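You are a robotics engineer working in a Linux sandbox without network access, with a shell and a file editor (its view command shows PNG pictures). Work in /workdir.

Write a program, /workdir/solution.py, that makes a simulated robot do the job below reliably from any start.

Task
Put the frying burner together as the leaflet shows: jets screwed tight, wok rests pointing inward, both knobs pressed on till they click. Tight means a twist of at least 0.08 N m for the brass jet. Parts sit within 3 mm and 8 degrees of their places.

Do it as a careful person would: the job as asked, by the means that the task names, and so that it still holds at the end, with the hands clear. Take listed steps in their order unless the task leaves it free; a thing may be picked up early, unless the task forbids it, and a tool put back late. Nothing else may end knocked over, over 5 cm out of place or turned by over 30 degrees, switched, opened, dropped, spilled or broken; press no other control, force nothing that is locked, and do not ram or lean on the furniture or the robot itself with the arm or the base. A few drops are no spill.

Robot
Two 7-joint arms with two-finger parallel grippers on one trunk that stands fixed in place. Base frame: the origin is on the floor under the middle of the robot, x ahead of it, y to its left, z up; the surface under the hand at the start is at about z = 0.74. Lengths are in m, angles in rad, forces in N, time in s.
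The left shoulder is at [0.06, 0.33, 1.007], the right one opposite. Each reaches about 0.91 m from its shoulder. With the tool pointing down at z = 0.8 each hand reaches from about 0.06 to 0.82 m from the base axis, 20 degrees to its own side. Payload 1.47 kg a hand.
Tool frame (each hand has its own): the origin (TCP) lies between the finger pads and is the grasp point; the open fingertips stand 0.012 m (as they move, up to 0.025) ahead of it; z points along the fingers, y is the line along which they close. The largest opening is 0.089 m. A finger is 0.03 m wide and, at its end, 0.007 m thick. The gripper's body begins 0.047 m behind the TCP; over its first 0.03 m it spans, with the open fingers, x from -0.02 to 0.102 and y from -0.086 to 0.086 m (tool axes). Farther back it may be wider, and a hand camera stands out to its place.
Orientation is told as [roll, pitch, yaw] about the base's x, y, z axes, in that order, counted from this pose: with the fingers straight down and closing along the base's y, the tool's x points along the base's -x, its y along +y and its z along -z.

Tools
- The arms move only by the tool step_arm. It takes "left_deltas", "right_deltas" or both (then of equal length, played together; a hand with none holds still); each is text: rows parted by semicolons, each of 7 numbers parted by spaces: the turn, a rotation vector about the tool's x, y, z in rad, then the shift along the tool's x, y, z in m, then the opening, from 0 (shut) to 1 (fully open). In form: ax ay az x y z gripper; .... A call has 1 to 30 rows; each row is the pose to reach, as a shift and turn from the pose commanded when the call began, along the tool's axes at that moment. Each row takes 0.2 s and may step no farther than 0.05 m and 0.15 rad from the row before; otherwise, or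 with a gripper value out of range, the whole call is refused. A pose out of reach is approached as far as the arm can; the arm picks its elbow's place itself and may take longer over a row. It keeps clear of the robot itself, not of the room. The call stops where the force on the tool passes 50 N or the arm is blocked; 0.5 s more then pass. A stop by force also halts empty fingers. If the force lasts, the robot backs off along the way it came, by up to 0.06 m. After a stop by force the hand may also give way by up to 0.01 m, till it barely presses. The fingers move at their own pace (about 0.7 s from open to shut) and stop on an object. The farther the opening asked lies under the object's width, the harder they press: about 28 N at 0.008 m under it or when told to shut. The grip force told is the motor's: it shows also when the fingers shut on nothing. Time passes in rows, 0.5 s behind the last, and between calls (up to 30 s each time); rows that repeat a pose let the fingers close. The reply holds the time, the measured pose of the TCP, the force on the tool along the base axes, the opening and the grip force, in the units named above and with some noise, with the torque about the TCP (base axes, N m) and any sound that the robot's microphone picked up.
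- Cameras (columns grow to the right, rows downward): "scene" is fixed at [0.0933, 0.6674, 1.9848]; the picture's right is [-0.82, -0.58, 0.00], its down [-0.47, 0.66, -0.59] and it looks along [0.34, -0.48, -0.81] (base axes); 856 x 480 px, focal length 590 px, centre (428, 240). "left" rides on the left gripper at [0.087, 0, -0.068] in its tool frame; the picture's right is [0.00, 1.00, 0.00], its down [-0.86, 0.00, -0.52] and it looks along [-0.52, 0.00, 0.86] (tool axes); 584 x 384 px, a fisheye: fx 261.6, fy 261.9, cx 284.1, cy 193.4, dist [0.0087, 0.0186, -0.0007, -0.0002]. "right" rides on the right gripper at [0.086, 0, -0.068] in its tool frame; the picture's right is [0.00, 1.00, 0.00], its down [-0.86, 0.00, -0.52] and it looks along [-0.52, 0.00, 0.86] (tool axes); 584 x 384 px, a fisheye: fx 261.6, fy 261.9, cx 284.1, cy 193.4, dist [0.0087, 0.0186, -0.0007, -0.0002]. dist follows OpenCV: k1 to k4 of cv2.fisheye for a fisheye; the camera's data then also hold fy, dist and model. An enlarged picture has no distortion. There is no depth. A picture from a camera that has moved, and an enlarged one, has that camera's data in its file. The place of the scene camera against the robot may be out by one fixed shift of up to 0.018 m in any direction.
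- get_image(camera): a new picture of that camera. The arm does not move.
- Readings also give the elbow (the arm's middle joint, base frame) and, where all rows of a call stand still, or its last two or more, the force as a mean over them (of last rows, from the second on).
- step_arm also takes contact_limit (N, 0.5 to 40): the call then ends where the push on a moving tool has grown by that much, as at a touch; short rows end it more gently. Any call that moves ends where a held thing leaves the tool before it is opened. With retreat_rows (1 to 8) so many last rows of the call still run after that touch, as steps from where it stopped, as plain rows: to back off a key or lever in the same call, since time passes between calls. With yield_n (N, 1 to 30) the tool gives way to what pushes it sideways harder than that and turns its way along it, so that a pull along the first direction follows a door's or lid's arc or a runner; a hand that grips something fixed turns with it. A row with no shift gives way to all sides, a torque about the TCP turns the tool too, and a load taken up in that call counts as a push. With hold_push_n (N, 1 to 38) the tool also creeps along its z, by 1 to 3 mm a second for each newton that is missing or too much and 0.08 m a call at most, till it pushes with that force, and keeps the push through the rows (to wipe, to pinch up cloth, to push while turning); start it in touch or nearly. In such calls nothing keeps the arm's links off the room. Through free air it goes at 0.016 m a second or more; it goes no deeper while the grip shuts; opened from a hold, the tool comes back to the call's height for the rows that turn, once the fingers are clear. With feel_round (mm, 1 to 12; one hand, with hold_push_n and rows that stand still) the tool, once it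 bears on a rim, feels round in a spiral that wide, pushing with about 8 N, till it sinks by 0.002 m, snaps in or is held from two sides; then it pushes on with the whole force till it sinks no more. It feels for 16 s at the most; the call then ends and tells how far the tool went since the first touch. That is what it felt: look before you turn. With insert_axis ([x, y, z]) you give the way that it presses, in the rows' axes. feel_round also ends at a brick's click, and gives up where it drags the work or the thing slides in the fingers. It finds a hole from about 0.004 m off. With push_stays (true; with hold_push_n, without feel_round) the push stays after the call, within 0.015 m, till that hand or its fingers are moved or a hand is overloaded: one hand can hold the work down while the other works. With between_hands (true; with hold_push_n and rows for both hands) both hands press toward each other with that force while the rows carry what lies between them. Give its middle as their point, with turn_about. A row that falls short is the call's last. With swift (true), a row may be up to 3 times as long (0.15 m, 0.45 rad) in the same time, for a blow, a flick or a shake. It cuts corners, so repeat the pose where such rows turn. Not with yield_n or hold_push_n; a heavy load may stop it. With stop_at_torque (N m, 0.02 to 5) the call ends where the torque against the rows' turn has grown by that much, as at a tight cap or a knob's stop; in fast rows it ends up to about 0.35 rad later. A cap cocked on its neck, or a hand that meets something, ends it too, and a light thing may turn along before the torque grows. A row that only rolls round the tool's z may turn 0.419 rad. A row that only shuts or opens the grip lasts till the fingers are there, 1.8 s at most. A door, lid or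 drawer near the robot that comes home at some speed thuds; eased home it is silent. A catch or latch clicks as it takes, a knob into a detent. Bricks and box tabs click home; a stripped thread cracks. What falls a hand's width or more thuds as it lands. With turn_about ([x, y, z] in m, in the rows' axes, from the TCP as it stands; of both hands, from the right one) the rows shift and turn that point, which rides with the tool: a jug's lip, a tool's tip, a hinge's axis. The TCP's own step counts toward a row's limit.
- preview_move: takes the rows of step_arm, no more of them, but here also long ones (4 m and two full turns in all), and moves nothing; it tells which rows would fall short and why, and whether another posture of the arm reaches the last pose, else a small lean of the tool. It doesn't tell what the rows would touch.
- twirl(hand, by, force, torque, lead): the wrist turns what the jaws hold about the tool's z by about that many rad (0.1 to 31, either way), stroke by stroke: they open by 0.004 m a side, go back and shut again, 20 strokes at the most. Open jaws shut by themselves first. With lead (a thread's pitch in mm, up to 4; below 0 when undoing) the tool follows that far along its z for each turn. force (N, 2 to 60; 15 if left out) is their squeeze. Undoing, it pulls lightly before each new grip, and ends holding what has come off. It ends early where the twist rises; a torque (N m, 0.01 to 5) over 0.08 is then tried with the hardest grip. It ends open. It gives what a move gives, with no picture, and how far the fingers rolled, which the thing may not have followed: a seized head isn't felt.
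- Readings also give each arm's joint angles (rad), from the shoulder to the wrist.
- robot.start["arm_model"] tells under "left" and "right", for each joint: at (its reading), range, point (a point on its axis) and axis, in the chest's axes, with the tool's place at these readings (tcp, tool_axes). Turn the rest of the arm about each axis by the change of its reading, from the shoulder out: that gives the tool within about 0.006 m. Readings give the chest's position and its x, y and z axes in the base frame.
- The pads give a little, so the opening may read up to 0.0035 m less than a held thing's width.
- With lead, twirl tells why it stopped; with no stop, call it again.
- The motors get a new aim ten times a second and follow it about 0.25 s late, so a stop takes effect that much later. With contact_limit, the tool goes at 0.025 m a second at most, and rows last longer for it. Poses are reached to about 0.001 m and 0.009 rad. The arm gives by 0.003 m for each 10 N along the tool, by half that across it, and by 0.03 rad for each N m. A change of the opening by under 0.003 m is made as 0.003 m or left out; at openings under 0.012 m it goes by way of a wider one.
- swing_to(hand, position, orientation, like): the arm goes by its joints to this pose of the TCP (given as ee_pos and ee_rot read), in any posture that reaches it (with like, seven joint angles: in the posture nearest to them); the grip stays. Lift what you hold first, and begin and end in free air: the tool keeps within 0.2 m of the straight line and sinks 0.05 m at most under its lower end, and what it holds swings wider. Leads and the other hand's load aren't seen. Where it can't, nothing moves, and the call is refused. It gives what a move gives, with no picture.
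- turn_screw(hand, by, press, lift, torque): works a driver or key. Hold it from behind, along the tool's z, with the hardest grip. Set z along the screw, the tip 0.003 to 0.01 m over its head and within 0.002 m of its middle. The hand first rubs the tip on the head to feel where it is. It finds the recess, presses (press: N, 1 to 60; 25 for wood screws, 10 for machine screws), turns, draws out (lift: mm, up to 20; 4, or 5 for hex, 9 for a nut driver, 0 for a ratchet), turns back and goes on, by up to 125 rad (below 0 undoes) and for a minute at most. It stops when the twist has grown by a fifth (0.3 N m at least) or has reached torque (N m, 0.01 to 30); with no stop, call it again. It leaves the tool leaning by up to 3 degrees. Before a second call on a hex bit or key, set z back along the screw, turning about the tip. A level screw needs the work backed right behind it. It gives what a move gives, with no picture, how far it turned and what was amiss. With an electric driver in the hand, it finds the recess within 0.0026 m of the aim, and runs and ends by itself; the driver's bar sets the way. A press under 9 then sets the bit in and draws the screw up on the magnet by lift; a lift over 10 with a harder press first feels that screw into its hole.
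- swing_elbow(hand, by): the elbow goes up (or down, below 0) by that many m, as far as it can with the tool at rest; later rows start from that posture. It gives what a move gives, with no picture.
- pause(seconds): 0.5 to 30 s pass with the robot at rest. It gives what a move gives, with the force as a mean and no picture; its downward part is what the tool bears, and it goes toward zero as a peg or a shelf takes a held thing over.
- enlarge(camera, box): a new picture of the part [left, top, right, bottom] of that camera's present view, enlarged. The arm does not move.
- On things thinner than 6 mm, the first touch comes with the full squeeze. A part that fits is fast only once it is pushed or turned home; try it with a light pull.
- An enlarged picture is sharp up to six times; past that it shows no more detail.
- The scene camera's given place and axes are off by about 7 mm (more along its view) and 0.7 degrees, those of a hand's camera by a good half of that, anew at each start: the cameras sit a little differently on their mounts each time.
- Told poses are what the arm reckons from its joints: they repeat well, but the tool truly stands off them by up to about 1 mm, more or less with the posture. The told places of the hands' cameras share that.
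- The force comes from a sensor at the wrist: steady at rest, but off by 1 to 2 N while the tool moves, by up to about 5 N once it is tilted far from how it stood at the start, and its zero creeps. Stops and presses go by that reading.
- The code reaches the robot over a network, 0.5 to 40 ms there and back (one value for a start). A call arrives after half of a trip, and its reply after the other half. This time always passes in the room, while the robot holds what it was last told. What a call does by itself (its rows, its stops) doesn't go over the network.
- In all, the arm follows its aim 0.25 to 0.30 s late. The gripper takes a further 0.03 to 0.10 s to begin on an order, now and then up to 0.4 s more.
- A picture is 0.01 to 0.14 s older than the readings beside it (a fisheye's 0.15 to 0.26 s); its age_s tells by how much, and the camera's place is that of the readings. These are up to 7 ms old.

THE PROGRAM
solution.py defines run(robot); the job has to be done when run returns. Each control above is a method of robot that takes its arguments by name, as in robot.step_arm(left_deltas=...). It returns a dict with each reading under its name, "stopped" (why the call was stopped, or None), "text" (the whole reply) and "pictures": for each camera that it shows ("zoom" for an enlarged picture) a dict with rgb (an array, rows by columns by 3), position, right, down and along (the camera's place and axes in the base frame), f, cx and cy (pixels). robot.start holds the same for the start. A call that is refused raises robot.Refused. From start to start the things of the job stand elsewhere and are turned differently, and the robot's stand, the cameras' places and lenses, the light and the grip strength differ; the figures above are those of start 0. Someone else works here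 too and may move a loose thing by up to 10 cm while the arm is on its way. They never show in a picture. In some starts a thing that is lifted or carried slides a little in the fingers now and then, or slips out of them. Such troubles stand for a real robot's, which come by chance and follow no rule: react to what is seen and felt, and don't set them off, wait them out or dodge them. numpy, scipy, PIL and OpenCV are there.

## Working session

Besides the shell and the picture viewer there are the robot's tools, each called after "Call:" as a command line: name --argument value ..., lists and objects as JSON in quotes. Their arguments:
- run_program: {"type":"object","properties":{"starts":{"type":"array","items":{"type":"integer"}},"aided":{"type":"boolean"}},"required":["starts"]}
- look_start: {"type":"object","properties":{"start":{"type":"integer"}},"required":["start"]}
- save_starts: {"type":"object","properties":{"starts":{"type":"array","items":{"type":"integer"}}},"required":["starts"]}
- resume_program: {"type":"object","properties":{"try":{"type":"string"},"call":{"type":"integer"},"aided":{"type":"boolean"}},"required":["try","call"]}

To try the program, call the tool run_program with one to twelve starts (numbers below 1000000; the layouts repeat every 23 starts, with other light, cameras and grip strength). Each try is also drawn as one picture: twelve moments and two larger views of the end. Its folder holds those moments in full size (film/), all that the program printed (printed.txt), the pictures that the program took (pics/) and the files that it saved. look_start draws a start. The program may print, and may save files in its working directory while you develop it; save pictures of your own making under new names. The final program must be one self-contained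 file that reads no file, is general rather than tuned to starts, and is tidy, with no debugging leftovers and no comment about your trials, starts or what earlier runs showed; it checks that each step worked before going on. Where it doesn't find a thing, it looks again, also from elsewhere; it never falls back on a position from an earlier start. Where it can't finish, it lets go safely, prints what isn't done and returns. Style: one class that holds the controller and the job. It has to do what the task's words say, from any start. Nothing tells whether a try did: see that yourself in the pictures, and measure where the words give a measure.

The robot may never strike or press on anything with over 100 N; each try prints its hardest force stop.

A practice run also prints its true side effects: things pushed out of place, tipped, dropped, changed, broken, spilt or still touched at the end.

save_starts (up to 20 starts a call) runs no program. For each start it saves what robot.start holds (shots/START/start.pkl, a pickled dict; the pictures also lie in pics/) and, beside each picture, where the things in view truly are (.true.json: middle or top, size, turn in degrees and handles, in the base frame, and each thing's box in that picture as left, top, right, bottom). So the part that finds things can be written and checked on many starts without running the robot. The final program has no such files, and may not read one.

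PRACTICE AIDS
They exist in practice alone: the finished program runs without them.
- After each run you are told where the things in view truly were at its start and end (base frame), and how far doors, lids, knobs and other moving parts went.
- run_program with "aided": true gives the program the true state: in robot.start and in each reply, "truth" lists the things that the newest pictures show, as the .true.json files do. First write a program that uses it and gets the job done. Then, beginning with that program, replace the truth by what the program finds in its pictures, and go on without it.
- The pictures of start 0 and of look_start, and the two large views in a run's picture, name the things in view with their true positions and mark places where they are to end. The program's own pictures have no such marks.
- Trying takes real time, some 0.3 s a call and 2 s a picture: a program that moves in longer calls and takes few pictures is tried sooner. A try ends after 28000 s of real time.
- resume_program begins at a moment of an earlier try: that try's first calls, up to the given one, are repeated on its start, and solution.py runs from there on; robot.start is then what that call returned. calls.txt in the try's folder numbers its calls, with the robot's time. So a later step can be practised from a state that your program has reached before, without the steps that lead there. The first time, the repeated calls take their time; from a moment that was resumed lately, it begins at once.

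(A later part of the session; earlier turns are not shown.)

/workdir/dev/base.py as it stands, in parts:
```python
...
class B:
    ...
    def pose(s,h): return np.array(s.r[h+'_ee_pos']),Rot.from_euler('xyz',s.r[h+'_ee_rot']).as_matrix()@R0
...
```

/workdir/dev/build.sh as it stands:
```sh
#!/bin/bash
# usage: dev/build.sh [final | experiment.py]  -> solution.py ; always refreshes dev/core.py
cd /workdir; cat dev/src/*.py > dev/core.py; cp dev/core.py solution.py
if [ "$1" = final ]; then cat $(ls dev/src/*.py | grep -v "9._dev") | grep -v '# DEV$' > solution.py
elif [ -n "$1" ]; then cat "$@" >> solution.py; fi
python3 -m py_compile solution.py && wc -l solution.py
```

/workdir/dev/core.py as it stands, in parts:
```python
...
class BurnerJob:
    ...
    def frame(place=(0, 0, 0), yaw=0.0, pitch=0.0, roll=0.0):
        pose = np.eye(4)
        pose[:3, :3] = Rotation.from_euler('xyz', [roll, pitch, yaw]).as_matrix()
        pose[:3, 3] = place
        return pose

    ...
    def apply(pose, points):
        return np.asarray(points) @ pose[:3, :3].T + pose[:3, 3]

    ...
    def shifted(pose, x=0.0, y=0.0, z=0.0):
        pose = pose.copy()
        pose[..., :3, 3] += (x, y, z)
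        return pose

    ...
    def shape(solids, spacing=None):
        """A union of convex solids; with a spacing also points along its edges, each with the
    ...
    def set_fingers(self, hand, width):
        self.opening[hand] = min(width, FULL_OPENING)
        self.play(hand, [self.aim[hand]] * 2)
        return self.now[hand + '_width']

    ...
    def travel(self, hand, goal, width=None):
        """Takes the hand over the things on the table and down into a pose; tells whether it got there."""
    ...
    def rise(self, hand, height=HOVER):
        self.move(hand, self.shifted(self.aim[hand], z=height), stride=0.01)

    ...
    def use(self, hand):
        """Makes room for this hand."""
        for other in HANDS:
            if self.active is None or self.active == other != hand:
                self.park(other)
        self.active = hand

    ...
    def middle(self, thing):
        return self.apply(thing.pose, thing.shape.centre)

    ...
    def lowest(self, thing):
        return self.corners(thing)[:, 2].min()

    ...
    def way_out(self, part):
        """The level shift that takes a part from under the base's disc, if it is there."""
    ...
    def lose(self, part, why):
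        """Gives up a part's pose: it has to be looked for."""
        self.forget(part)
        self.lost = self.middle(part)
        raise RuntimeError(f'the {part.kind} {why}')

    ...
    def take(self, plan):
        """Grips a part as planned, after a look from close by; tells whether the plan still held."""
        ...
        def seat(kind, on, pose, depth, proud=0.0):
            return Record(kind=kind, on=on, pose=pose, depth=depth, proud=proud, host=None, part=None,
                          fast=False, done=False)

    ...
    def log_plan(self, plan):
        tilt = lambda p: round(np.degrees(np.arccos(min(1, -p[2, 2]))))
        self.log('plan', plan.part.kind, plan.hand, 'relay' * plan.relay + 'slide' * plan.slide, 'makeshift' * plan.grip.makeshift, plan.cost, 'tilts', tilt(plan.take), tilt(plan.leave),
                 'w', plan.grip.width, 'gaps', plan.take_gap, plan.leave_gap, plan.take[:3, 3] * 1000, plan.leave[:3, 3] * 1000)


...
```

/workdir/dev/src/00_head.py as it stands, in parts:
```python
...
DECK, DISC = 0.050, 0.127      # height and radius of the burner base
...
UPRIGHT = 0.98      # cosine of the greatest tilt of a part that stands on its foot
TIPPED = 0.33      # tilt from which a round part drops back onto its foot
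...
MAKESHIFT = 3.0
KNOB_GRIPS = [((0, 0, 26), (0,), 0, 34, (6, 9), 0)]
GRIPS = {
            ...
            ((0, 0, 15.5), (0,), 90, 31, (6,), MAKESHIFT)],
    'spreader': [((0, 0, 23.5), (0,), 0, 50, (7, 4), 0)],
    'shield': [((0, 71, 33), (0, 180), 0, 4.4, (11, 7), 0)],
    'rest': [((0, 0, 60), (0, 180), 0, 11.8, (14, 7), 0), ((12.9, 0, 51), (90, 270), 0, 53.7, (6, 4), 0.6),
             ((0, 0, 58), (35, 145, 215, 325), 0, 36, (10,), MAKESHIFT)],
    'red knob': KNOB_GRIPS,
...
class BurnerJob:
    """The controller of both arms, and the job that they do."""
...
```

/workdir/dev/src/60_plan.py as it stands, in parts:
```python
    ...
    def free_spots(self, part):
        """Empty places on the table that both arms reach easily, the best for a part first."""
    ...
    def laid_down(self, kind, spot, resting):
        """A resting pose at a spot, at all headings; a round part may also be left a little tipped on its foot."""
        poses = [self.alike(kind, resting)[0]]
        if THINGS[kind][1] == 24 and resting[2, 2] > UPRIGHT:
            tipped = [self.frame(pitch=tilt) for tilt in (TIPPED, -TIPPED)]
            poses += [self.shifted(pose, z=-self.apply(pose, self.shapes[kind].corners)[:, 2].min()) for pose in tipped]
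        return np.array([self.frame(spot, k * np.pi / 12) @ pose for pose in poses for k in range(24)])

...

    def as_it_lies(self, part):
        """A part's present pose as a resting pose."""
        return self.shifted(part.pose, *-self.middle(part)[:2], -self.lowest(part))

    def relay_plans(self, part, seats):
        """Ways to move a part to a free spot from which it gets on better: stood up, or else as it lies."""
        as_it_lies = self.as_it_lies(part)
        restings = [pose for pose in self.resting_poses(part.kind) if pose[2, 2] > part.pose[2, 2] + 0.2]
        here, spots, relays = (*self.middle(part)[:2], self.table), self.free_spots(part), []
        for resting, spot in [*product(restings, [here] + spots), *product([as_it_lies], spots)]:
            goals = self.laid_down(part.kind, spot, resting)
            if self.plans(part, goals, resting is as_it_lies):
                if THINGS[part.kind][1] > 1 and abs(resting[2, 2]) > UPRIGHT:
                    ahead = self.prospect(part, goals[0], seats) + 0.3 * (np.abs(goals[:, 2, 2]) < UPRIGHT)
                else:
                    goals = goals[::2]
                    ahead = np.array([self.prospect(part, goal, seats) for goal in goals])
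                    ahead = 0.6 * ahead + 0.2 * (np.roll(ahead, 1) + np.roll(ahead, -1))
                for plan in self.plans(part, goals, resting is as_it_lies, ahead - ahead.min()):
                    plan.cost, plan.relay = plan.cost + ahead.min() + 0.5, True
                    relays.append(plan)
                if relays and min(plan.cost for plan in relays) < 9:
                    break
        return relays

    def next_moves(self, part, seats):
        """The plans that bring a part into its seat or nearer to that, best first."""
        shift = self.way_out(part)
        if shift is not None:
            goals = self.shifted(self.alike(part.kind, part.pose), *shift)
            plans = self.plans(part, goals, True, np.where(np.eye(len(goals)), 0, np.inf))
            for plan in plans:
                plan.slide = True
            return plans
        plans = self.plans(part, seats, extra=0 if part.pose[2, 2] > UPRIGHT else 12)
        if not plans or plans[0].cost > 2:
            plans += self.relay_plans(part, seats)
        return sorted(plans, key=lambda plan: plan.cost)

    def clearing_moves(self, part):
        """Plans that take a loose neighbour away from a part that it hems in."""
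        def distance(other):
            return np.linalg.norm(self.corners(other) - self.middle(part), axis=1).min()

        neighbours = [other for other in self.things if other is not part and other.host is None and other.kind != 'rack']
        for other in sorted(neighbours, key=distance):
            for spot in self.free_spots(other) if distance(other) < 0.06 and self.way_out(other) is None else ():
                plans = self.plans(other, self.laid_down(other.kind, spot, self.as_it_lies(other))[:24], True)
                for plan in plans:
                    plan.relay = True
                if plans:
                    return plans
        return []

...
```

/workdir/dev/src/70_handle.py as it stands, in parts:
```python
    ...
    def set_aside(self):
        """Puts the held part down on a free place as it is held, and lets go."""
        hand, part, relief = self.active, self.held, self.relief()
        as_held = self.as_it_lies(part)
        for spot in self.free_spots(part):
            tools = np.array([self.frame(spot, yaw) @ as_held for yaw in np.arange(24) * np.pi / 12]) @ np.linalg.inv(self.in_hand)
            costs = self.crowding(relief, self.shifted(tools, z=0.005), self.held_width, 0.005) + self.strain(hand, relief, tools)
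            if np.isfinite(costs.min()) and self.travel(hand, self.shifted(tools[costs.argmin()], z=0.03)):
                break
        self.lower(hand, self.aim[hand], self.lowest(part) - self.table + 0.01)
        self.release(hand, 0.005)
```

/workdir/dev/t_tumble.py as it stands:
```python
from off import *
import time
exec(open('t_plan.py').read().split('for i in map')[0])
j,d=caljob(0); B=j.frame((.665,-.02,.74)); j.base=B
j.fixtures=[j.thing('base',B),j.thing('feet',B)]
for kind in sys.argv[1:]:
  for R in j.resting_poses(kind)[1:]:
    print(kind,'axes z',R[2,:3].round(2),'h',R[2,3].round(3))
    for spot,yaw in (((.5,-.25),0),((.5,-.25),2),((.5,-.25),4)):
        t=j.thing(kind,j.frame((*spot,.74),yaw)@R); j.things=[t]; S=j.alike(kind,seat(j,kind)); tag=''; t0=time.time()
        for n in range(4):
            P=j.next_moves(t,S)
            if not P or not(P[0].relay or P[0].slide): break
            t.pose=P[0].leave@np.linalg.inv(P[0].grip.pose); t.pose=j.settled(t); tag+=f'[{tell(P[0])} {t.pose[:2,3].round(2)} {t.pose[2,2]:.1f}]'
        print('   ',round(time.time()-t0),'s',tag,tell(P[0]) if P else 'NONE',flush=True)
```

```bash
cd /workdir && python3 - <<'EOF'
def sub(f, a, b):
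    p=f'/workdir/dev/src/{f}'; s=open(p).read(); assert s.count(a)==1, (f,a,s.count(a)); open(p,'w').write(s.replace(a,b))
sub('00_head.py', "KNOB_GRIPS = [((0, 0, 26), (0,), 0, 34, (6, 9), 0)]", "KNOB_GRIPS = [((0, 0, 26), (0,), 0, 34, (6, 9), 0), ((0, 0, 7), (0,), 0, 24, (3,), MAKESHIFT)]")
sub('00_head.py', "'spreader': [((0, 0, 23.5), (0,), 0, 50, (7, 4), 0)],", "'spreader': [((0, 0, 23.5), (0,), 0, 50, (7, 4), 0), ((0, 0, 6), (0,), 0, 26, (2,), MAKESHIFT)],")
sub('00_head.py', "             ((0, 0, 58), (35, 145, 215, 325), 0, 36, (10,), MAKESHIFT)],", "             ((0, 0, 58), (35, 145, 215, 325), 0, 36, (10,), MAKESHIFT), ((20, 0, 54), (0, 180), 0, 11.8, (6,), MAKESHIFT),\n             ((0, 0, 8), (0, 180), 0, 21.8, (5,), MAKESHIFT)],")
sub('60_plan.py', '''    def next_moves(self, part, seats):''', '''    def toppling_plans(self, part):
        """Ways to tip a part that stands on its head so far that it drops onto its side when it is let go."""
        for tilt, spot in product((1.55, 1.3), self.free_spots(part)):
            tipped = [self.on_level(part.shape, part.pose @ self.frame(pitch=sign * tilt)) for sign in (1, -1)]
            plans = self.plans(part, np.vstack([self.laid_down(part.kind, spot, pose) for pose in tipped]), True)
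            for plan in plans:
                plan.relay, plan.leave_gap = True, 0.016
            if plans:
                return plans
        return []

    def next_moves(self, part, seats):''')
sub('60_plan.py', '''        plans = self.plans(part, seats, extra=0 if''', '''        if part.pose[2, 2] < -0.7:
            return self.toppling_plans(part)
        plans = self.plans(part, seats, extra=0 if''')
sub('60_plan.py', '''    def as_it_lies(self, part):
        """A part's present pose as a resting pose."""
        return self.shifted(part.pose, *-self.middle(part)[:2], -self.lowest(part))
''', '''    def on_level(self, shape, pose):
        """A pose with the same turn in which a shape touches a level surface, its middle over the origin."""
        return self.shifted(pose, *-self.apply(pose, shape.centre)[:2], -self.apply(pose, shape.corners)[:, 2].min())
''')
sub('60_plan.py', "as_it_lies = self.as_it_lies(part)", "as_it_lies = self.on_level(part.shape, part.pose)")
sub('60_plan.py', "self.as_it_lies(other))", "self.on_level(other.shape, other.pose))")
sub('70_handle.py', "self.as_it_lies(part)", "self.on_level(part.shape, part.pose)")
sub('60_plan.py', """            tipped = [self.frame(pitch=tilt) for tilt in (TIPPED, -TIPPED)]
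            poses += [self.shifted(pose, z=-self.apply(pose, self.shapes[kind].corners)[:, 2].min()) for pose in tipped]
""", """            poses += [self.on_level(self.shapes[kind], self.frame(pitch=tilt)) for tilt in (TIPPED, -TIPPED)]
""")
EOF
dev/build.sh; cd dev; (timeout 550 python3 t_tumble.py "red knob" spreader jet > /tmp/t1.txt &  timeout 550 python3 t_tumble.py rest > /tmp/t2.txt; wait); cut -c1-200 /tmp/t1.txt /tmp/t2.txt
```

```text
1800 solution.py
red knob axes z [-0.93  0.28  0.24] h 0.012
    4 s [r2.6/31/26 [ 0.5  -0.25] 1.0] r0.2
    3 s [r2.8/21/36 [ 0.5  -0.25] 1.0] r0.2
    4 s [l3.5/31/26 [ 0.5  -0.25] 1.0] r0.2
red knob axes z [ 0.  0. -1.] h 0.032
    4 s [l6.8/45/44M [ 0.42 -0.2 ] 0.2][l3.5/21/36 [ 0.41 -0.21] 1.0] r0.2
    4 s [l6.9/45/44M [ 0.42 -0.21] 0.2][l3.6/21/36 [ 0.4  -0.21] 1.0] r0.2
    4 s [l7.5/45/44M [ 0.39 -0.21] 0.2][r2.6/31/26 [ 0.41 -0.21] 1.0] r0.2
spreader axes z [-0.86  0.09  0.5 ] h 0.011
    7 s [r2.1/40/20 [ 0.5  -0.25] 1.0] r0.2
    7 s [r2.2/40/20 [ 0.5  -0.25] 1.0] r0.2
    8 s [r2.7/5/36 [ 0.5  -0.25] 1.0] r0.2
spreader axes z [ 0. -0. -1.] h 0.03
    9 s [l7.2/45/44M [ 0.4  -0.18] 0.5][r2.9/5/36 [ 0.39 -0.2 ] 1.0] r0.3
    9 s [l6.3/45/44M [ 0.41 -0.19] 0.5][r3.1/5/36 [ 0.39 -0.2 ] 1.0] r0.3
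    9 s [l6.5/45/44M [ 0.41 -0.2 ] 0.5][l3.0/25/35 [ 0.39 -0.2 ] 1.0] r0.3
jet axes z [ 0.   -1.   -0.02] h 0.009
    1 s [l4.8/36/36 [ 0.5  -0.25] 1.0] r0.3/5/5
    1 s [l5.4/21/51 [ 0.5  -0.25] 1.0] r0.3/5/5
    1 s [r3.6/36/36 [ 0.5  -0.25] 1.0] r0.3/5/5
jet axes z [-0.47  0.87 -0.13] h 0.011
    2 s [r4.0/28/51 [0.48 0.11] 1.0] r0.3/5/5
    2 s [r4.0/28/51 [0.46 0.11] 1.0] r0.3/5/5
    1 s [r4.8/43/36 [ 0.5  -0.25] 1.0] r0.3/5/5
jet axes z [ 0.  0. -1.] h 0.031
    5 s [l5.9/45/29M [ 0.4  -0.22] -0.1][r3.9/28/51 [0.43 0.09] 1.0] r0.3/5/5
    5 s [l5.9/45/29M [ 0.41 -0.21] -0.1][r3.9/28/51 [0.44 0.09] 1.0] r0.3/5/5
    5 s [l5.9/45/29M [ 0.41 -0.22] -0.1][r3.9/28/51 [0.43 0.09] 1.0] r0.3/5/5
rest axes z [-0.89  0.    0.46] h 0.014
    17 s [r3.2/47/15 [ 0.5  -0.25] 1.0] r1.1/20/20
    17 s [r3.2/47/15 [ 0.5  -0.25] 1.0] r1.2/20/20
    17 s [r4.0/17/45 [ 0.5  -0.25] 1.0] r1.1/20/20
rest axes z [ 1.    0.   -0.03] h 0.016
    15 s [r4.8/37/55 [0.47 0.15] 1.0] r1.2/20/20
    15 s [r4.8/37/55 [ 0.5  -0.25] 1.0] r1.1/20/20
    33 s [r10.9/2/2M [0.38 0.14] -0.0][r4.5/47/45 [0.41 0.11] 1.0] r1.2/20/20
rest axes z [ 0.    1.   -0.08] h 0.012
    27 s [r6.1/39/55 [0.35 0.19] 1.0] l1.6/27/27
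    27 s [r12.8/4/4 [ 0.32 -0.24] -0.1][l6.0/49/45 [ 0.36 -0.22] 1.0] r1.2/20/20
    24 s [r12.9/4/4 [0.48 0.13] -0.1][r6.4/39/55 [0.44 0.13] 1.0] r1.3/20/20
rest axes z [ 0.   -1.   -0.08] h 0.012
    25 s [r10.2/4/4 [ 0.35 -0.17] -0.1][l6.3/49/45 [ 0.39 -0.15] 1.0] r1.2/20/20
    23 s [r13.1/4/4 [0.47 0.11] -0.1][r6.3/39/55 [0.44 0.13] 1.0] l1.4/20/20
    39 s [r9.8/4/4 [ 0.34 -0.21] -0.1][l6.1/49/45 [ 0.37 -0.18] 1.0] r1.4/20/20
rest axes z [-0.52 -0.   -0.85] h 0.067
    16 s [l6.5/39/50M [ 0.42 -0.12] 0.5][r4.2/7/55 [ 0.4  -0.15] 1.0] r1.1/20/20
    15 s [r6.3/39/50M [0.4  0.13] 0.5][l3.6/27/35 [0.43 0.13] 1.0] r1.4/20/20
    16 s [l6.5/39/50M [ 0.4  -0.18] 0.5][r4.4/7/55 [ 0.38 -0.21] 1.0] r1.1/20/20
```

```bash
cd /workdir && cat > dev/exp2.py <<'EOF'


import os
START = int(os.getcwd().split('start')[-1]) if 'start' in os.getcwd() else -1
# seat index -> (where, tilt)
CASES = {0: {14: ('table', 2.0), 15: ('table', 1.7), 10: ('table', 1.2)},
         1: {14: ('table', 2.1), 15: ('deck', 0.9), 10: ('table', -1.2)},
         2: {14: ('table', 1.2), 15: ('table', 2.1), 10: ('deck', 0.5)},
         3: {0: ('table', 1.2), 1: ('table', 0.4), 8: ('table', 1.9)},
         4: {0: ('deck', 0.3), 1: ('seat', 0), 8: ('table', 1.2)},
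         5: {0: ('seat', 0), 1: None, 8: ('deck', 0.6), 9: ('table', 0.5)},
         6: {9: ('seat', 0), 10: ('table', 0.7), 11: ('seat', 0)},
         7: {9: None, 10: ('deck', -0.6), 14: ('seat', 0)},
         8: {0: None, 1: None, 2: ('head', 0.3), 8: ('seat', 0)},
         9: {0: None, 1: None, 2: ('deck', 0.8), 3: ('seat', 0)},
         }[START % 23]
_steps = BurnerJob.leaflet_steps
BurnerJob.leaflet_steps = lambda self: [s for k, s in enumerate(_steps(self)) if k in CASES and not setattr(s, 'case', CASES[k])]
BurnerJob.LIMIT = 36 * 60
BurnerJob.square_head = lambda self, seat: None
_find_turn = BurnerJob.find_turn
BurnerJob.find_turn = lambda self, head, views: _find_turn(self, head, views) if any(s.kind == 'jet' for s in self.seats) else None
_bring = BurnerJob.bring
def bring(self, seat):
    case = seat.case
    if not case or self.lost is not None:
        return _bring(self, seat)
    if case[0] == 'seat':
        _bring(self, seat)
        if seat.part:
            part, seat.part, seat.case = seat.part, None, None
            self.lose(part, 'TEST lost in seat')
        return
    loose = [t for t in self.things if t.kind == seat.kind and t.host is None and t.pose[2, 2] > UPRIGHT and self.way_out(t) is None]
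    for part in loose:
        spots = {'table': self.free_spots(part), 'deck': [self.apply(self.base, (-0.02, y, DECK + 0.015)) for y in (-0.095, 0.095)],
                 'head': [self.apply(self.base, (-0.03, -0.02, DECK + 0.05))]}[case[0]]
        for spot, scale in ((s, k) for k in (1, 0.9, 0.8, 0.6) for s in spots):
            goals = self.laid_down(part.kind, spot + (0, 0, 0.03), self.on_level(part.shape, self.frame(pitch=case[1] * scale)))[:24]
            plans = self.plans(part, goals)
            if plans:
                plan = plans[0]
                self.log_plan(plan)
                self.use(plan.hand)
                if not self.take(plan):
                    return
                seat.case = None
                self.travel(plan.hand, plan.leave)
                self.held = None
                self.set_fingers(plan.hand, self.held_width + 0.03)
                self.rise(plan.hand, 0.05)
                for other in loose:
                    if other is not part:
                        other.host = self.fixtures[1] if part.kind == 'jet' or sum(s.kind == 'rest' for s in self.seats) else None
                self.lose(part, f'TEST dropped {case} {scale}')
    seat.case = None
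BurnerJob.bring = bring
_fill = BurnerJob.fill
def fill(self, seat):
    done = _fill(self, seat)
    for t in self.things:
        if t.host is self.fixtures[1]:
            t.host = None
    return done
BurnerJob.fill = fill
EOF
dev/build.sh dev/exp2.py
```

```text
1865 solution.py
```

Call:
run_program --starts '[0,1,2,3,4,5,6,7,8,9]' --aided true

```text
start 0: the program ran to its end; ended at 471 s after 356 calls; force stops 0; side effects: none; picture: runs/020_start0/film.png
truly, at the start (base frame, m): fibre seal middle [0.519, 0.186, 0.744], turned -91.0 degrees; burner head middle [0.643, 0.168, 0.766], turned -56.0 degrees; flame spreader middle [0.445, 0.173, 0.755], turned -84.0 degrees; wind shield middle [0.601, 0.407, 0.76], turned -17.0 degrees; wok rest middle [0.394, -0.277, 0.781], turned -72.0 degrees; wok rest middle [0.64, -0.226, 0.781], turned -86.0 degrees; wok rest middle [0.811, -0.35, 0.781], turned 18.0 degrees; wok rest middle [0.515, -0.427, 0.781], turned -148.0 degrees; brass jet middle [0.724, -0.251, 0.755], turned 45.0 degrees; brass jet middle [0.722, -0.481, 0.755], turned -43.0 degrees; brass jet middle [0.368, -0.177, 0.755], turned -176.0 degrees; brass jet middle [0.469, -0.354, 0.748], turned -13.0 degrees; brass jet middle [0.744, -0.209, 0.755], turned -112.0 degrees; brass jet middle [0.365, -0.385, 0.755], turned 6.0 degrees; red valve knob middle [0.425, 0.005, 0.756], turned -73.0 degrees; black valve knob middle [0.513, 0.252, 0.756], turned 85.0 degrees
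truly, at the end (base frame, m): fibre seal middle [0.519, 0.186, 0.744], turned -91.0 degrees; burner head middle [0.643, 0.168, 0.766], turned -56.0 degrees; flame spreader middle [0.445, 0.173, 0.755], turned -84.0 degrees; wind shield middle [0.601, 0.407, 0.76], turned -17.0 degrees; wok rest middle [0.394, -0.277, 0.781], turned -72.0 degrees; wok rest middle [0.727, 0.042, 0.831], turned 45.0 degrees; wok rest middle [0.811, -0.35, 0.781], turned 18.0 degrees; wok rest middle [0.515, -0.427, 0.781], turned -148.0 degrees; brass jet middle [0.724, -0.251, 0.755], turned 45.0 degrees; brass jet middle [0.722, -0.481, 0.755], turned -43.0 degrees; brass jet middle [0.368, -0.177, 0.755], turned -176.0 degrees; brass jet middle [0.469, -0.354, 0.748], turned -13.0 degrees; brass jet middle [0.744, -0.209, 0.755], turned -112.0 degrees; brass jet middle [0.365, -0.385, 0.755], turned 6.0 degrees; red valve knob middle [0.517, 0.007, 0.792], turned 17.0 degrees; black valve knob middle [0.517, -0.047, 0.792], turned -12.0 degrees
Setback: the rest TEST dropped ('table', 1.2) 1.
Setback: the red knob TEST dropped ('table', 2.0) 0.8.
Setback: the black knob TEST dropped ('table', 1.7) 1.
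The burner is put together.

start 1: the program ran to its end; ended at 689 s after 502 calls; force stops 0; side effects: none; picture: runs/020_start1/film.png
truly, at the start (base frame, m): fibre seal middle [0.42, 0.004, 0.744], turned 41.0 degrees; burner head middle [0.675, 0.193, 0.766], turned 32.0 degrees; flame spreader middle [0.375, 0.097, 0.755], turned -36.0 degrees; wind shield middle [0.733, 0.408, 0.76], turned 54.0 degrees; wok rest middle [0.711, -0.405, 0.781], turned 12.0 degrees; wok rest middle [0.379, -0.212, 0.781], turned 4.0 degrees; wok rest middle [0.623, -0.488, 0.781], turned 101.0 degrees; wok rest middle [0.812, -0.34, 0.781], turned 102.0 degrees; brass jet middle [0.411, -0.162, 0.755], turned -178.0 degrees; brass jet middle [0.489, -0.251, 0.755], turned -120.0 degrees; brass jet middle [0.573, -0.17, 0.763], turned 82.0 degrees; brass jet middle [0.615, -0.274, 0.763], turned 148.0 degrees; brass jet middle [0.467, 0.022, 0.749], turned 131.0 degrees; brass jet middle [0.718, -0.277, 0.755], turned -168.0 degrees; red valve knob middle [0.619, -0.334, 0.756], turned 140.0 degrees; black valve knob middle [0.529, 0.132, 0.756], turned -31.0 degrees
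truly, at the end (base frame, m): fibre seal middle [0.42, 0.004, 0.744], turned 41.0 degrees; burner head middle [0.675, 0.193, 0.766], turned 32.0 degrees; flame spreader middle [0.375, 0.097, 0.755], turned -36.0 degrees; wind shield middle [0.733, 0.408, 0.76], turned 54.0 degrees; wok rest middle [0.485, 0.161, 0.781], turned 57.0 degrees; wok rest middle [0.379, -0.212, 0.781], turned 4.0 degrees; wok rest middle [0.728, 0.042, 0.831], turned 46.0 degrees; wok rest middle [0.812, -0.34, 0.781], turned 102.0 degrees; brass jet middle [0.411, -0.162, 0.755], turned -178.0 degrees; brass jet middle [0.489, -0.251, 0.755], turned -120.0 degrees; brass jet middle [0.573, -0.17, 0.763], turned 82.0 degrees; brass jet middle [0.615, -0.274, 0.763], turned 148.0 degrees; brass jet middle [0.467, 0.022, 0.749], turned 131.0 degrees; brass jet middle [0.718, -0.277, 0.755], turned -168.0 degrees; red valve knob middle [0.517, 0.007, 0.792], turned -90.0 degrees; black valve knob middle [0.642, -0.113, 0.805], turned -100.0 degrees
Setback: the rest TEST dropped ('table', -1.2) 1.
Setback: the red knob is not where it was.
Setback: the red knob TEST dropped ('table', 2.1) 0.8.
Setback: the black knob TEST dropped ('deck', 0.9) 1.
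Setback: the black knob is not where it was.
Setback: the black knob is not where it was.
Setback: the black knob is not where it was.
Setback: the black knob cannot be gripped where it seems to be.
Setback: the black knob is not where it was.
Setback: the black knob is not where it was.
Setback: the black knob is not between the fingers.
Not done: black knob.

start 2: the program ran to its end; ended at 666 s after 437 calls; force stops 0; side effects: none; picture: runs/020_start2/film.png
truly, at the start (base frame, m): fibre seal middle [0.456, 0.086, 0.744], turned -121.0 degrees; burner head middle [0.723, 0.218, 0.766], turned -84.0 degrees; flame spreader middle [0.513, 0.251, 0.755], turned -98.0 degrees; wind shield middle [0.627, 0.438, 0.76], turned 90.0 degrees; wok rest middle [0.725, -0.258, 0.781], turned -153.0 degrees; wok rest middle [0.586, -0.381, 0.781], turned 28.0 degrees; wok rest middle [0.807, -0.334, 0.781], turned 45.0 degrees; wok rest middle [0.779, -0.166, 0.781], turned -97.0 degrees; brass jet middle [0.584, -0.097, 0.755], turned -66.0 degrees; brass jet middle [0.523, -0.152, 0.755], turned -116.0 degrees; brass jet middle [0.487, -0.279, 0.755], turned 81.0 degrees; brass jet middle [0.499, -0.07, 0.755], turned -1.0 degrees; brass jet middle [0.581, -0.26, 0.763], turned 163.0 degrees; brass jet middle [0.631, -0.107, 0.748], turned 120.0 degrees; red valve knob middle [0.389, -0.036, 0.756], turned -151.0 degrees; black valve knob middle [0.444, 0.212, 0.756], turned 128.0 degrees
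truly, at the end (base frame, m): fibre seal middle [0.456, 0.086, 0.744], turned -121.0 degrees; burner head middle [0.723, 0.218, 0.766], turned -84.0 degrees; flame spreader middle [0.513, 0.251, 0.755], turned -98.0 degrees; wind shield middle [0.627, 0.438, 0.76], turned 90.0 degrees; wok rest middle [0.725, -0.258, 0.781], turned -153.0 degrees; wok rest middle [0.681, -0.183, 0.753], turned 88.0 degrees; wok rest middle [0.807, -0.334, 0.781], turned 45.0 degrees; wok rest middle [0.779, -0.166, 0.781], turned -97.0 degrees; brass jet middle [0.584, -0.097, 0.755], turned -66.0 degrees; brass jet middle [0.523, -0.152, 0.755], turned -116.0 degrees; brass jet middle [0.487, -0.279, 0.755], turned 81.0 degrees; brass jet middle [0.499, -0.07, 0.755], turned -1.0 degrees; brass jet middle [0.581, -0.26, 0.763], turned 163.0 degrees; brass jet middle [0.631, -0.108, 0.748], turned 120.0 degrees; red valve knob middle [0.567, 0.057, 0.792], turned -2.0 degrees; black valve knob middle [0.567, 0.003, 0.792], turned -14.0 degrees
Setback: the rest TEST dropped ('deck', 0.5) 1.
Setback: the rest is not where it was.
Setback: the rest cannot be gripped where it seems to be.
Setback: the rest cannot be gripped where it seems to be.
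Setback: the rest cannot be gripped where it seems to be.
Setback: the rest cannot be gripped where it seems to be.
Setback: the rest cannot be gripped where it seems to be.
Setback: the rest cannot be gripped where it seems to be.
Setback: the red knob TEST dropped ('table', 1.2) 1.
Setback: the black knob TEST dropped ('table', 2.1) 0.8.
Not done: rest.

start 3: the program ran to its end; ended at 320 s after 264 calls; force stops 0; side effects: none; picture: runs/020_start3/film.png
truly, at the start (base frame, m): fibre seal middle [0.477, 0.152, 0.744], turned 175.0 degrees; burner head middle [0.694, 0.154, 0.766], turned 20.0 degrees; flame spreader middle [0.435, 0.039, 0.755], turned 109.0 degrees; wind shield middle [0.653, 0.334, 0.76], turned 103.0 degrees; wok rest middle [0.512, -0.398, 0.781], turned -104.0 degrees; wok rest middle [0.411, -0.403, 0.781], turned -37.0 degrees; wok rest middle [0.711, -0.181, 0.781], turned 0.0 degrees; wok rest middle [0.399, -0.205, 0.781], turned 31.0 degrees; brass jet middle [0.695, -0.295, 0.755], turned -8.0 degrees; brass jet middle [0.609, -0.184, 0.755], turned -129.0 degrees; brass jet middle [0.354, -0.073, 0.755], turned 152.0 degrees; brass jet middle [0.655, -0.268, 0.755], turned -62.0 degrees; brass jet middle [0.699, -0.248, 0.755], turned -38.0 degrees; brass jet middle [0.634, -0.386, 0.755], turned 41.0 degrees; red valve knob middle [0.526, -0.126, 0.756], turned 133.0 degrees; black valve knob middle [0.433, -0.038, 0.756], turned 105.0 degrees
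truly, at the end (base frame, m): burner head middle [0.665, -0.02, 0.824], turned 30.0 degrees; flame spreader middle [0.666, -0.019, 0.849], turned 0.0 degrees; wind shield middle [0.653, 0.334, 0.76], turned 103.0 degrees; wok rest middle [0.512, -0.398, 0.781], turned -104.0 degrees; wok rest middle [0.411, -0.403, 0.781], turned -37.0 degrees; wok rest middle [0.711, -0.181, 0.781], turned 0.0 degrees; wok rest middle [0.399, -0.205, 0.781], turned 31.0 degrees; brass jet middle [0.695, -0.295, 0.755], turned -8.0 degrees; brass jet middle [0.609, -0.184, 0.755], turned -129.0 degrees; brass jet middle [0.354, -0.073, 0.755], turned 152.0 degrees; brass jet middle [0.655, -0.268, 0.755], turned -62.0 degrees; brass jet middle [0.699, -0.248, 0.755], turned -38.0 degrees; brass jet middle [0.634, -0.386, 0.755], turned 41.0 degrees; red valve knob middle [0.526, -0.126, 0.756], turned 133.0 degrees; jet rack middle [0.53, -0.275, 0.748], turned -90.0 degrees
Setback: the seal TEST dropped ('table', 1.2) 0.9.
Setback: the spreader TEST dropped ('table', 1.9) 0.9.
The burner is put together.

start 4: the program ran to its end; ended at 381 s after 319 calls; force stops 0; side effects: none; picture: runs/020_start4/film.png
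truly, at the start (base frame, m): fibre seal middle [0.332, -0.124, 0.744], turned -113.0 degrees; burner head middle [0.7, 0.11, 0.766], turned 49.0 degrees; flame spreader middle [0.365, 0.003, 0.755], turned 29.0 degrees; wind shield middle [0.673, 0.309, 0.76], turned 152.0 degrees; wok rest middle [0.666, -0.521, 0.781], turned 87.0 degrees; wok rest middle [0.555, -0.474, 0.781], turned -148.0 degrees; wok rest middle [0.427, -0.327, 0.781], turned 84.0 degrees; wok rest middle [0.679, -0.306, 0.781], turned 27.0 degrees; brass jet middle [0.69, -0.399, 0.755], turned -65.0 degrees; brass jet middle [0.754, -0.425, 0.755], turned -177.0 degrees; brass jet middle [0.643, -0.245, 0.755], turned 157.0 degrees; brass jet middle [0.51, 0.016, 0.755], turned 149.0 degrees; brass jet middle [0.377, -0.336, 0.755], turned -60.0 degrees; brass jet middle [0.702, -0.256, 0.755], turned -80.0 degrees; red valve knob middle [0.635, -0.399, 0.756], turned 131.0 degrees; black valve knob middle [0.504, 0.155, 0.756], turned -16.0 degrees
truly, at the end (base frame, m): burner head middle [0.666, -0.07, 0.824], turned 30.0 degrees; flame spreader middle [0.666, -0.069, 0.849], turned 19.0 degrees; wind shield middle [0.673, 0.309, 0.76], turned 152.0 degrees; wok rest middle [0.666, -0.521, 0.781], turned 87.0 degrees; wok rest middle [0.555, -0.474, 0.781], turned -148.0 degrees; wok rest middle [0.427, -0.327, 0.781], turned 84.0 degrees; wok rest middle [0.679, -0.306, 0.781], turned 27.0 degrees; brass jet middle [0.69, -0.399, 0.755], turned -65.0 degrees; brass jet middle [0.754, -0.425, 0.755], turned -177.0 degrees; brass jet middle [0.643, -0.245, 0.755], turned 157.0 degrees; brass jet middle [0.51, 0.016, 0.755], turned 149.0 degrees; brass jet middle [0.377, -0.336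, 0.755], turned -60.0 degrees; brass jet middle [0.702, -0.256, 0.755], turned -80.0 degrees; red valve knob middle [0.635, -0.399, 0.756], turned 131.0 degrees; black valve knob middle [0.504, 0.155, 0.756], turned -16.0 degrees; jet rack middle [0.53, -0.325, 0.748], turned -90.0 degrees
Setback: the seal TEST dropped ('deck', 0.3) 1.
Setback: the seal is not where it was.
Setback: the head TEST lost in seat.
Setback: the spreader TEST dropped ('table', 1.2) 1.
The burner is put together.

start 5: the program ran to its end; ended at 582 s after 445 calls; force stops 0; side effects: none; picture: runs/020_start5/film.png
truly, at the start (base frame, m): fibre seal middle [0.726, 0.189, 0.744], turned 76.0 degrees; burner head middle [0.635, 0.064, 0.766], turned -93.0 degrees; flame spreader middle [0.352, 0.014, 0.755], turned 131.0 degrees; wind shield middle [0.493, 0.32, 0.76], turned -119.0 degrees; wok rest middle [0.655, -0.276, 0.781], turned -137.0 degrees; wok rest middle [0.481, -0.23, 0.781], turned -95.0 degrees; wok rest middle [0.747, -0.287, 0.781], turned -116.0 degrees; wok rest middle [0.311, -0.287, 0.781], turned -178.0 degrees; brass jet middle [0.433, -0.403, 0.755], turned 34.0 degrees; brass jet middle [0.515, -0.428, 0.748], turned 89.0 degrees; brass jet middle [0.644, -0.562, 0.755], turned 54.0 degrees; brass jet middle [0.782, -0.466, 0.755], turned 85.0 degrees; brass jet middle [0.599, -0.524, 0.755], turned 122.0 degrees; brass jet middle [0.699, -0.51, 0.755], turned -52.0 degrees; red valve knob middle [0.427, -0.495, 0.756], turned -180.0 degrees; black valve knob middle [0.338, -0.223, 0.756], turned -9.0 degrees
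truly, at the end (base frame, m): burner head middle [0.665, -0.119, 0.824], turned -90.0 degrees; flame spreader middle [0.523, -0.221, 0.755], turned -53.0 degrees; wind shield middle [0.666, -0.119, 0.81], turned -141.0 degrees; wok rest middle [0.654, -0.277, 0.781], turned -128.0 degrees; wok rest middle [0.481, -0.231, 0.781], turned -95.0 degrees; wok rest middle [0.747, -0.287, 0.781], turned -116.0 degrees; wok rest middle [0.311, -0.287, 0.781], turned -178.0 degrees; brass jet middle [0.433, -0.403, 0.755], turned 34.0 degrees; brass jet middle [0.515, -0.428, 0.748], turned 89.0 degrees; brass jet middle [0.644, -0.562, 0.755], turned 54.0 degrees; brass jet middle [0.782, -0.466, 0.755], turned 85.0 degrees; brass jet middle [0.599, -0.524, 0.755], turned 122.0 degrees; brass jet middle [0.699, -0.51, 0.755], turned -52.0 degrees; red valve knob middle [0.427, -0.495, 0.756], turned -180.0 degrees; black valve knob middle [0.391, -0.098, 0.756], turned 36.0 degrees; jet rack middle [0.582, -0.399, 0.748], turned -90.0 degrees
Setback: the seal TEST lost in seat.
Setback: the spreader TEST dropped ('deck', 0.6) 1.
Setback: the spreader is not where it was.
Setback: the spreader is not where it was.
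Setback: the spreader is not where it was.
Setback: the spreader cannot be gripped where it seems to be.
Setback: the spreader is not where it was.
Setback: the spreader is not where it was.
Setback: the shield TEST dropped ('table', 0.5) 1.
Not done: spreader.

start 6: the program ran to its end; ended at 313 s after 252 calls; force stops 0; side effects: none; picture: runs/020_start6/film.png
truly, at the start (base frame, m): fibre seal middle [0.489, 0.233, 0.744], turned -13.0 degrees; burner head middle [0.637, 0.139, 0.766], turned -27.0 degrees; flame spreader middle [0.814, 0.355, 0.755], turned -51.0 degrees; wind shield middle [0.569, 0.423, 0.76], turned -4.0 degrees; wok rest middle [0.689, -0.29, 0.781], turned -77.0 degrees; wok rest middle [0.64, -0.388, 0.781], turned -28.0 degrees; wok rest middle [0.601, -0.48, 0.781], turned -5.0 degrees; wok rest middle [0.685, -0.154, 0.781], turned -1.0 degrees; brass jet middle [0.492, 0.065, 0.755], turned 131.0 degrees; brass jet middle [0.35, -0.003, 0.755], turned 157.0 degrees; brass jet middle [0.554, -0.286, 0.763], turned 106.0 degrees; brass jet middle [0.515, -0.408, 0.755], turned -128.0 degrees; brass jet middle [0.452, -0.115, 0.755], turned 71.0 degrees; brass jet middle [0.431, -0.185, 0.755], turned -5.0 degrees; red valve knob middle [0.437, 0.025, 0.756], turned -97.0 degrees; black valve knob middle [0.594, 0.291, 0.756], turned 149.0 degrees
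truly, at the end (base frame, m): fibre seal middle [0.489, 0.233, 0.744], turned -13.0 degrees; burner head middle [0.637, 0.139, 0.766], turned -27.0 degrees; flame spreader middle [0.814, 0.355, 0.755], turned -51.0 degrees; wind shield middle [0.666, -0.02, 0.81], turned -47.0 degrees; wok rest middle [0.351, -0.27, 0.763], turned -166.0 degrees; wok rest middle [0.728, -0.082, 0.831], turned -45.0 degrees; wok rest middle [0.601, -0.48, 0.781], turned -5.0 degrees; wok rest middle [0.727, 0.042, 0.831], turned 47.0 degrees; brass jet middle [0.492, 0.065, 0.755], turned 131.0 degrees; brass jet middle [0.35, -0.003, 0.755], turned 157.0 degrees; brass jet middle [0.554, -0.286, 0.763], turned 106.0 degrees; brass jet middle [0.515, -0.408, 0.755], turned -128.0 degrees; brass jet middle [0.452, -0.115, 0.755], turned 71.0 degrees; brass jet middle [0.431, -0.185, 0.755], turned -5.0 degrees; red valve knob middle [0.437, 0.025, 0.756], turned -97.0 degrees; black valve knob middle [0.594, 0.291, 0.756], turned 149.0 degrees
Setback: the shield TEST lost in seat.
Setback: the rest TEST dropped ('table', 0.7) 1.
Setback: the rest TEST lost in seat.
The burner is put together.

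start 7: the program ran to its end; ended at 504 s after 321 calls; force stops 0; side effects: none; picture: runs/020_start7/film.png
truly, at the start (base frame, m): fibre seal middle [0.441, 0.417, 0.744], turned 144.0 degrees; burner head middle [0.642, 0.216, 0.766], turned -36.0 degrees; flame spreader middle [0.494, 0.263, 0.755], turned -163.0 degrees; wind shield middle [0.613, 0.48, 0.76], turned 98.0 degrees; wok rest middle [0.663, -0.086, 0.781], turned 123.0 degrees; wok rest middle [0.795, -0.242, 0.781], turned 173.0 degrees; wok rest middle [0.539, -0.363, 0.781], turned 101.0 degrees; wok rest middle [0.699, -0.164, 0.781], turned 164.0 degrees; brass jet middle [0.621, -0.365, 0.755], turned 117.0 degrees; brass jet middle [0.592, -0.276, 0.755], turned 86.0 degrees; brass jet middle [0.392, -0.277, 0.755], turned -155.0 degrees; brass jet middle [0.416, -0.057, 0.755], turned 172.0 degrees; brass jet middle [0.451, -0.014, 0.755], turned -80.0 degrees; brass jet middle [0.767, -0.079, 0.755], turned -84.0 degrees; red valve knob middle [0.41, -0.2, 0.756], turned -138.0 degrees; black valve knob middle [0.605, 0.347, 0.756], turned -20.0 degrees
truly, at the end (base frame, m): fibre seal middle [0.441, 0.417, 0.744], turned 144.0 degrees; burner head middle [0.642, 0.216, 0.766], turned -36.0 degrees; flame spreader middle [0.494, 0.263, 0.755], turned -163.0 degrees; wind shield middle [0.665, 0.08, 0.81], turned 63.0 degrees; wok rest middle [0.663, -0.086, 0.781], turned 123.0 degrees; wok rest middle [0.795, -0.242, 0.781], turned 173.0 degrees; wok rest middle [0.576, -0.146, 0.758], turned -115.0 degrees; wok rest middle [0.699, -0.164, 0.781], turned 164.0 degrees; brass jet middle [0.621, -0.365, 0.755], turned 117.0 degrees; brass jet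 middle [0.592, -0.276, 0.755], turned 86.0 degrees; brass jet middle [0.392, -0.277, 0.755], turned -155.0 degrees; brass jet middle [0.416, -0.057, 0.755], turned 172.0 degrees; brass jet middle [0.451, -0.014, 0.755], turned -80.0 degrees; red valve knob middle [0.517, 0.107, 0.792], turned -108.0 degrees; black valve knob middle [0.605, 0.347, 0.756], turned -20.0 degrees
Setback: the rest TEST dropped ('deck', -0.6) 1.
Setback: the rest cannot be gripped where it seems to be.
Setback: the rest cannot be gripped where it seems to be.
Setback: the rest cannot be gripped where it seems to be.
Setback: the rest cannot be gripped where it seems to be.
Setback: the rest cannot be gripped where it seems to be.
Setback: the rest cannot be gripped where it seems to be.
Setback: the rest cannot be gripped where it seems to be.
Setback: the red knob TEST lost in seat.
Not done: rest.

start 8: the program ran to its end; ended at 575 s after 373 calls; force stops 0; side effects: none; picture: runs/020_start8/film.png
truly, at the start (base frame, m): fibre seal middle [0.685, 0.234, 0.744], turned 20.0 degrees; burner head middle [0.382, 0.068, 0.766], turned -159.0 degrees; flame spreader middle [0.516, 0.191, 0.755], turned 122.0 degrees; wind shield middle [0.709, 0.434, 0.76], turned -102.0 degrees; wok rest middle [0.785, -0.348, 0.781], turned -131.0 degrees; wok rest middle [0.624, -0.473, 0.781], turned 44.0 degrees; wok rest middle [0.674, -0.162, 0.781], turned 23.0 degrees; wok rest middle [0.467, -0.397, 0.781], turned -57.0 degrees; brass jet middle [0.564, -0.411, 0.755], turned 163.0 degrees; brass jet middle [0.55, -0.235, 0.763], turned -42.0 degrees; brass jet middle [0.748, -0.486, 0.755], turned 158.0 degrees; brass jet middle [0.386, -0.153, 0.755],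 turned -152.0 degrees; brass jet middle [0.678, -0.321, 0.755], turned -32.0 degrees; brass jet middle [0.832, -0.445, 0.755], turned -166.0 degrees; red valve knob middle [0.392, -0.096, 0.756], turned 117.0 degrees; black valve knob middle [0.381, 0.236, 0.756], turned -127.0 degrees
truly, at the end (base frame, m): burner head middle [0.666, -0.02, 0.824], turned -150.0 degrees; flame spreader middle [0.666, -0.02, 0.849], turned 108.0 degrees; wind shield middle [0.709, 0.434, 0.76], turned -102.0 degrees; wok rest middle [0.785, -0.348, 0.781], turned -131.0 degrees; wok rest middle [0.624, -0.473, 0.781], turned 44.0 degrees; wok rest middle [0.674, -0.162, 0.781], turned 23.0 degrees; wok rest middle [0.467, -0.397, 0.781], turned -57.0 degrees; brass jet middle [0.564, -0.411, 0.755], turned 163.0 degrees; brass jet middle [0.611, -0.066, 0.802], turned -119.0 degrees; brass jet middle [0.748, -0.486, 0.755], turned 158.0 degrees; brass jet middle [0.386, -0.153, 0.755], turned -152.0 degrees; brass jet middle [0.678, -0.321, 0.755], turned -32.0 degrees; brass jet middle [0.832, -0.445, 0.755], turned -166.0 degrees; red valve knob middle [0.392, -0.096, 0.756], turned 117.0 degrees; black valve knob middle [0.381, 0.236, 0.756], turned -127.0 degrees; jet rack middle [0.524, -0.269, 0.748], turned -98.0 degrees
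Setback: the jet TEST dropped ('head', 0.3) 1.
Setback: the jet is not where it was.
Setback: the jet is not where it was.
Setback: the jet is not where it was.
Setback: the jet is not where it was.
Setback: the jet is not where it was.
Setback: the jet is not where it was.
Setback: the spreader TEST lost in seat.
Not done: jet.

start 9: the program ran to its end; ended at 567 s after 403 calls; force stops 0; side effects: none; picture: runs/020_start9/film.png
truly, at the start (base frame, m): fibre seal middle [0.399, 0.035, 0.744], turned -107.0 degrees; burner head middle [0.661, 0.112, 0.766], turned 38.0 degrees; flame spreader middle [0.353, 0.251, 0.755], turned -24.0 degrees; wind shield middle [0.64, 0.32, 0.76], turned -155.0 degrees; wok rest middle [0.573, -0.401, 0.781], turned -126.0 degrees; wok rest middle [0.845, -0.389, 0.781], turned 35.0 degrees; wok rest middle [0.678, -0.212, 0.781], turned -50.0 degrees; wok rest middle [0.802, -0.289, 0.781], turned 0.0 degrees; brass jet middle [0.507, -0.33, 0.755], turned -114.0 degrees; brass jet middle [0.592, -0.232, 0.763], turned -134.0 degrees; brass jet middle [0.646, -0.385, 0.755], turned 39.0 degrees; brass jet middle [0.451, -0.265, 0.755], turned -25.0 degrees; brass jet middle [0.366, -0.203, 0.755], turned 143.0 degrees; brass jet middle [0.633, -0.336, 0.755], turned -45.0 degrees; red valve knob middle [0.399, -0.05, 0.756], turned 55.0 degrees; black valve knob middle [0.434, -0.124, 0.756], turned -143.0 degrees
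truly, at the end (base frame, m): burner head middle [0.665, -0.019, 0.824], turned 27.0 degrees; flame spreader middle [0.353, 0.251, 0.755], turned -24.0 degrees; wind shield middle [0.64, 0.32, 0.76], turned -155.0 degrees; wok rest middle [0.573, -0.401, 0.781], turned -126.0 degrees; wok rest middle [0.845, -0.389, 0.781], turned 35.0 degrees; wok rest middle [0.678, -0.212, 0.781], turned -50.0 degrees; wok rest middle [0.802, -0.289, 0.781], turned 0.0 degrees; brass jet middle [0.507, -0.33, 0.755], turned -114.0 degrees; brass jet middle [0.699, -0.041, 0.828], turned -148.0 degrees; brass jet middle [0.646, -0.385, 0.755], turned 39.0 degrees; brass jet middle [0.701, -0.001, 0.828], turned -58.0 degrees; brass jet middle [0.366, -0.203, 0.755], turned 143.0 degrees; brass jet middle [0.633, -0.336, 0.755], turned -45.0 degrees; red valve knob middle [0.399, -0.05, 0.756], turned 55.0 degrees; black valve knob middle [0.434, -0.124, 0.756], turned -143.0 degrees
Setback: the jet TEST dropped ('deck', 0.8) 1.
Setback: the jet TEST lost in seat.
The burner is put together.
```

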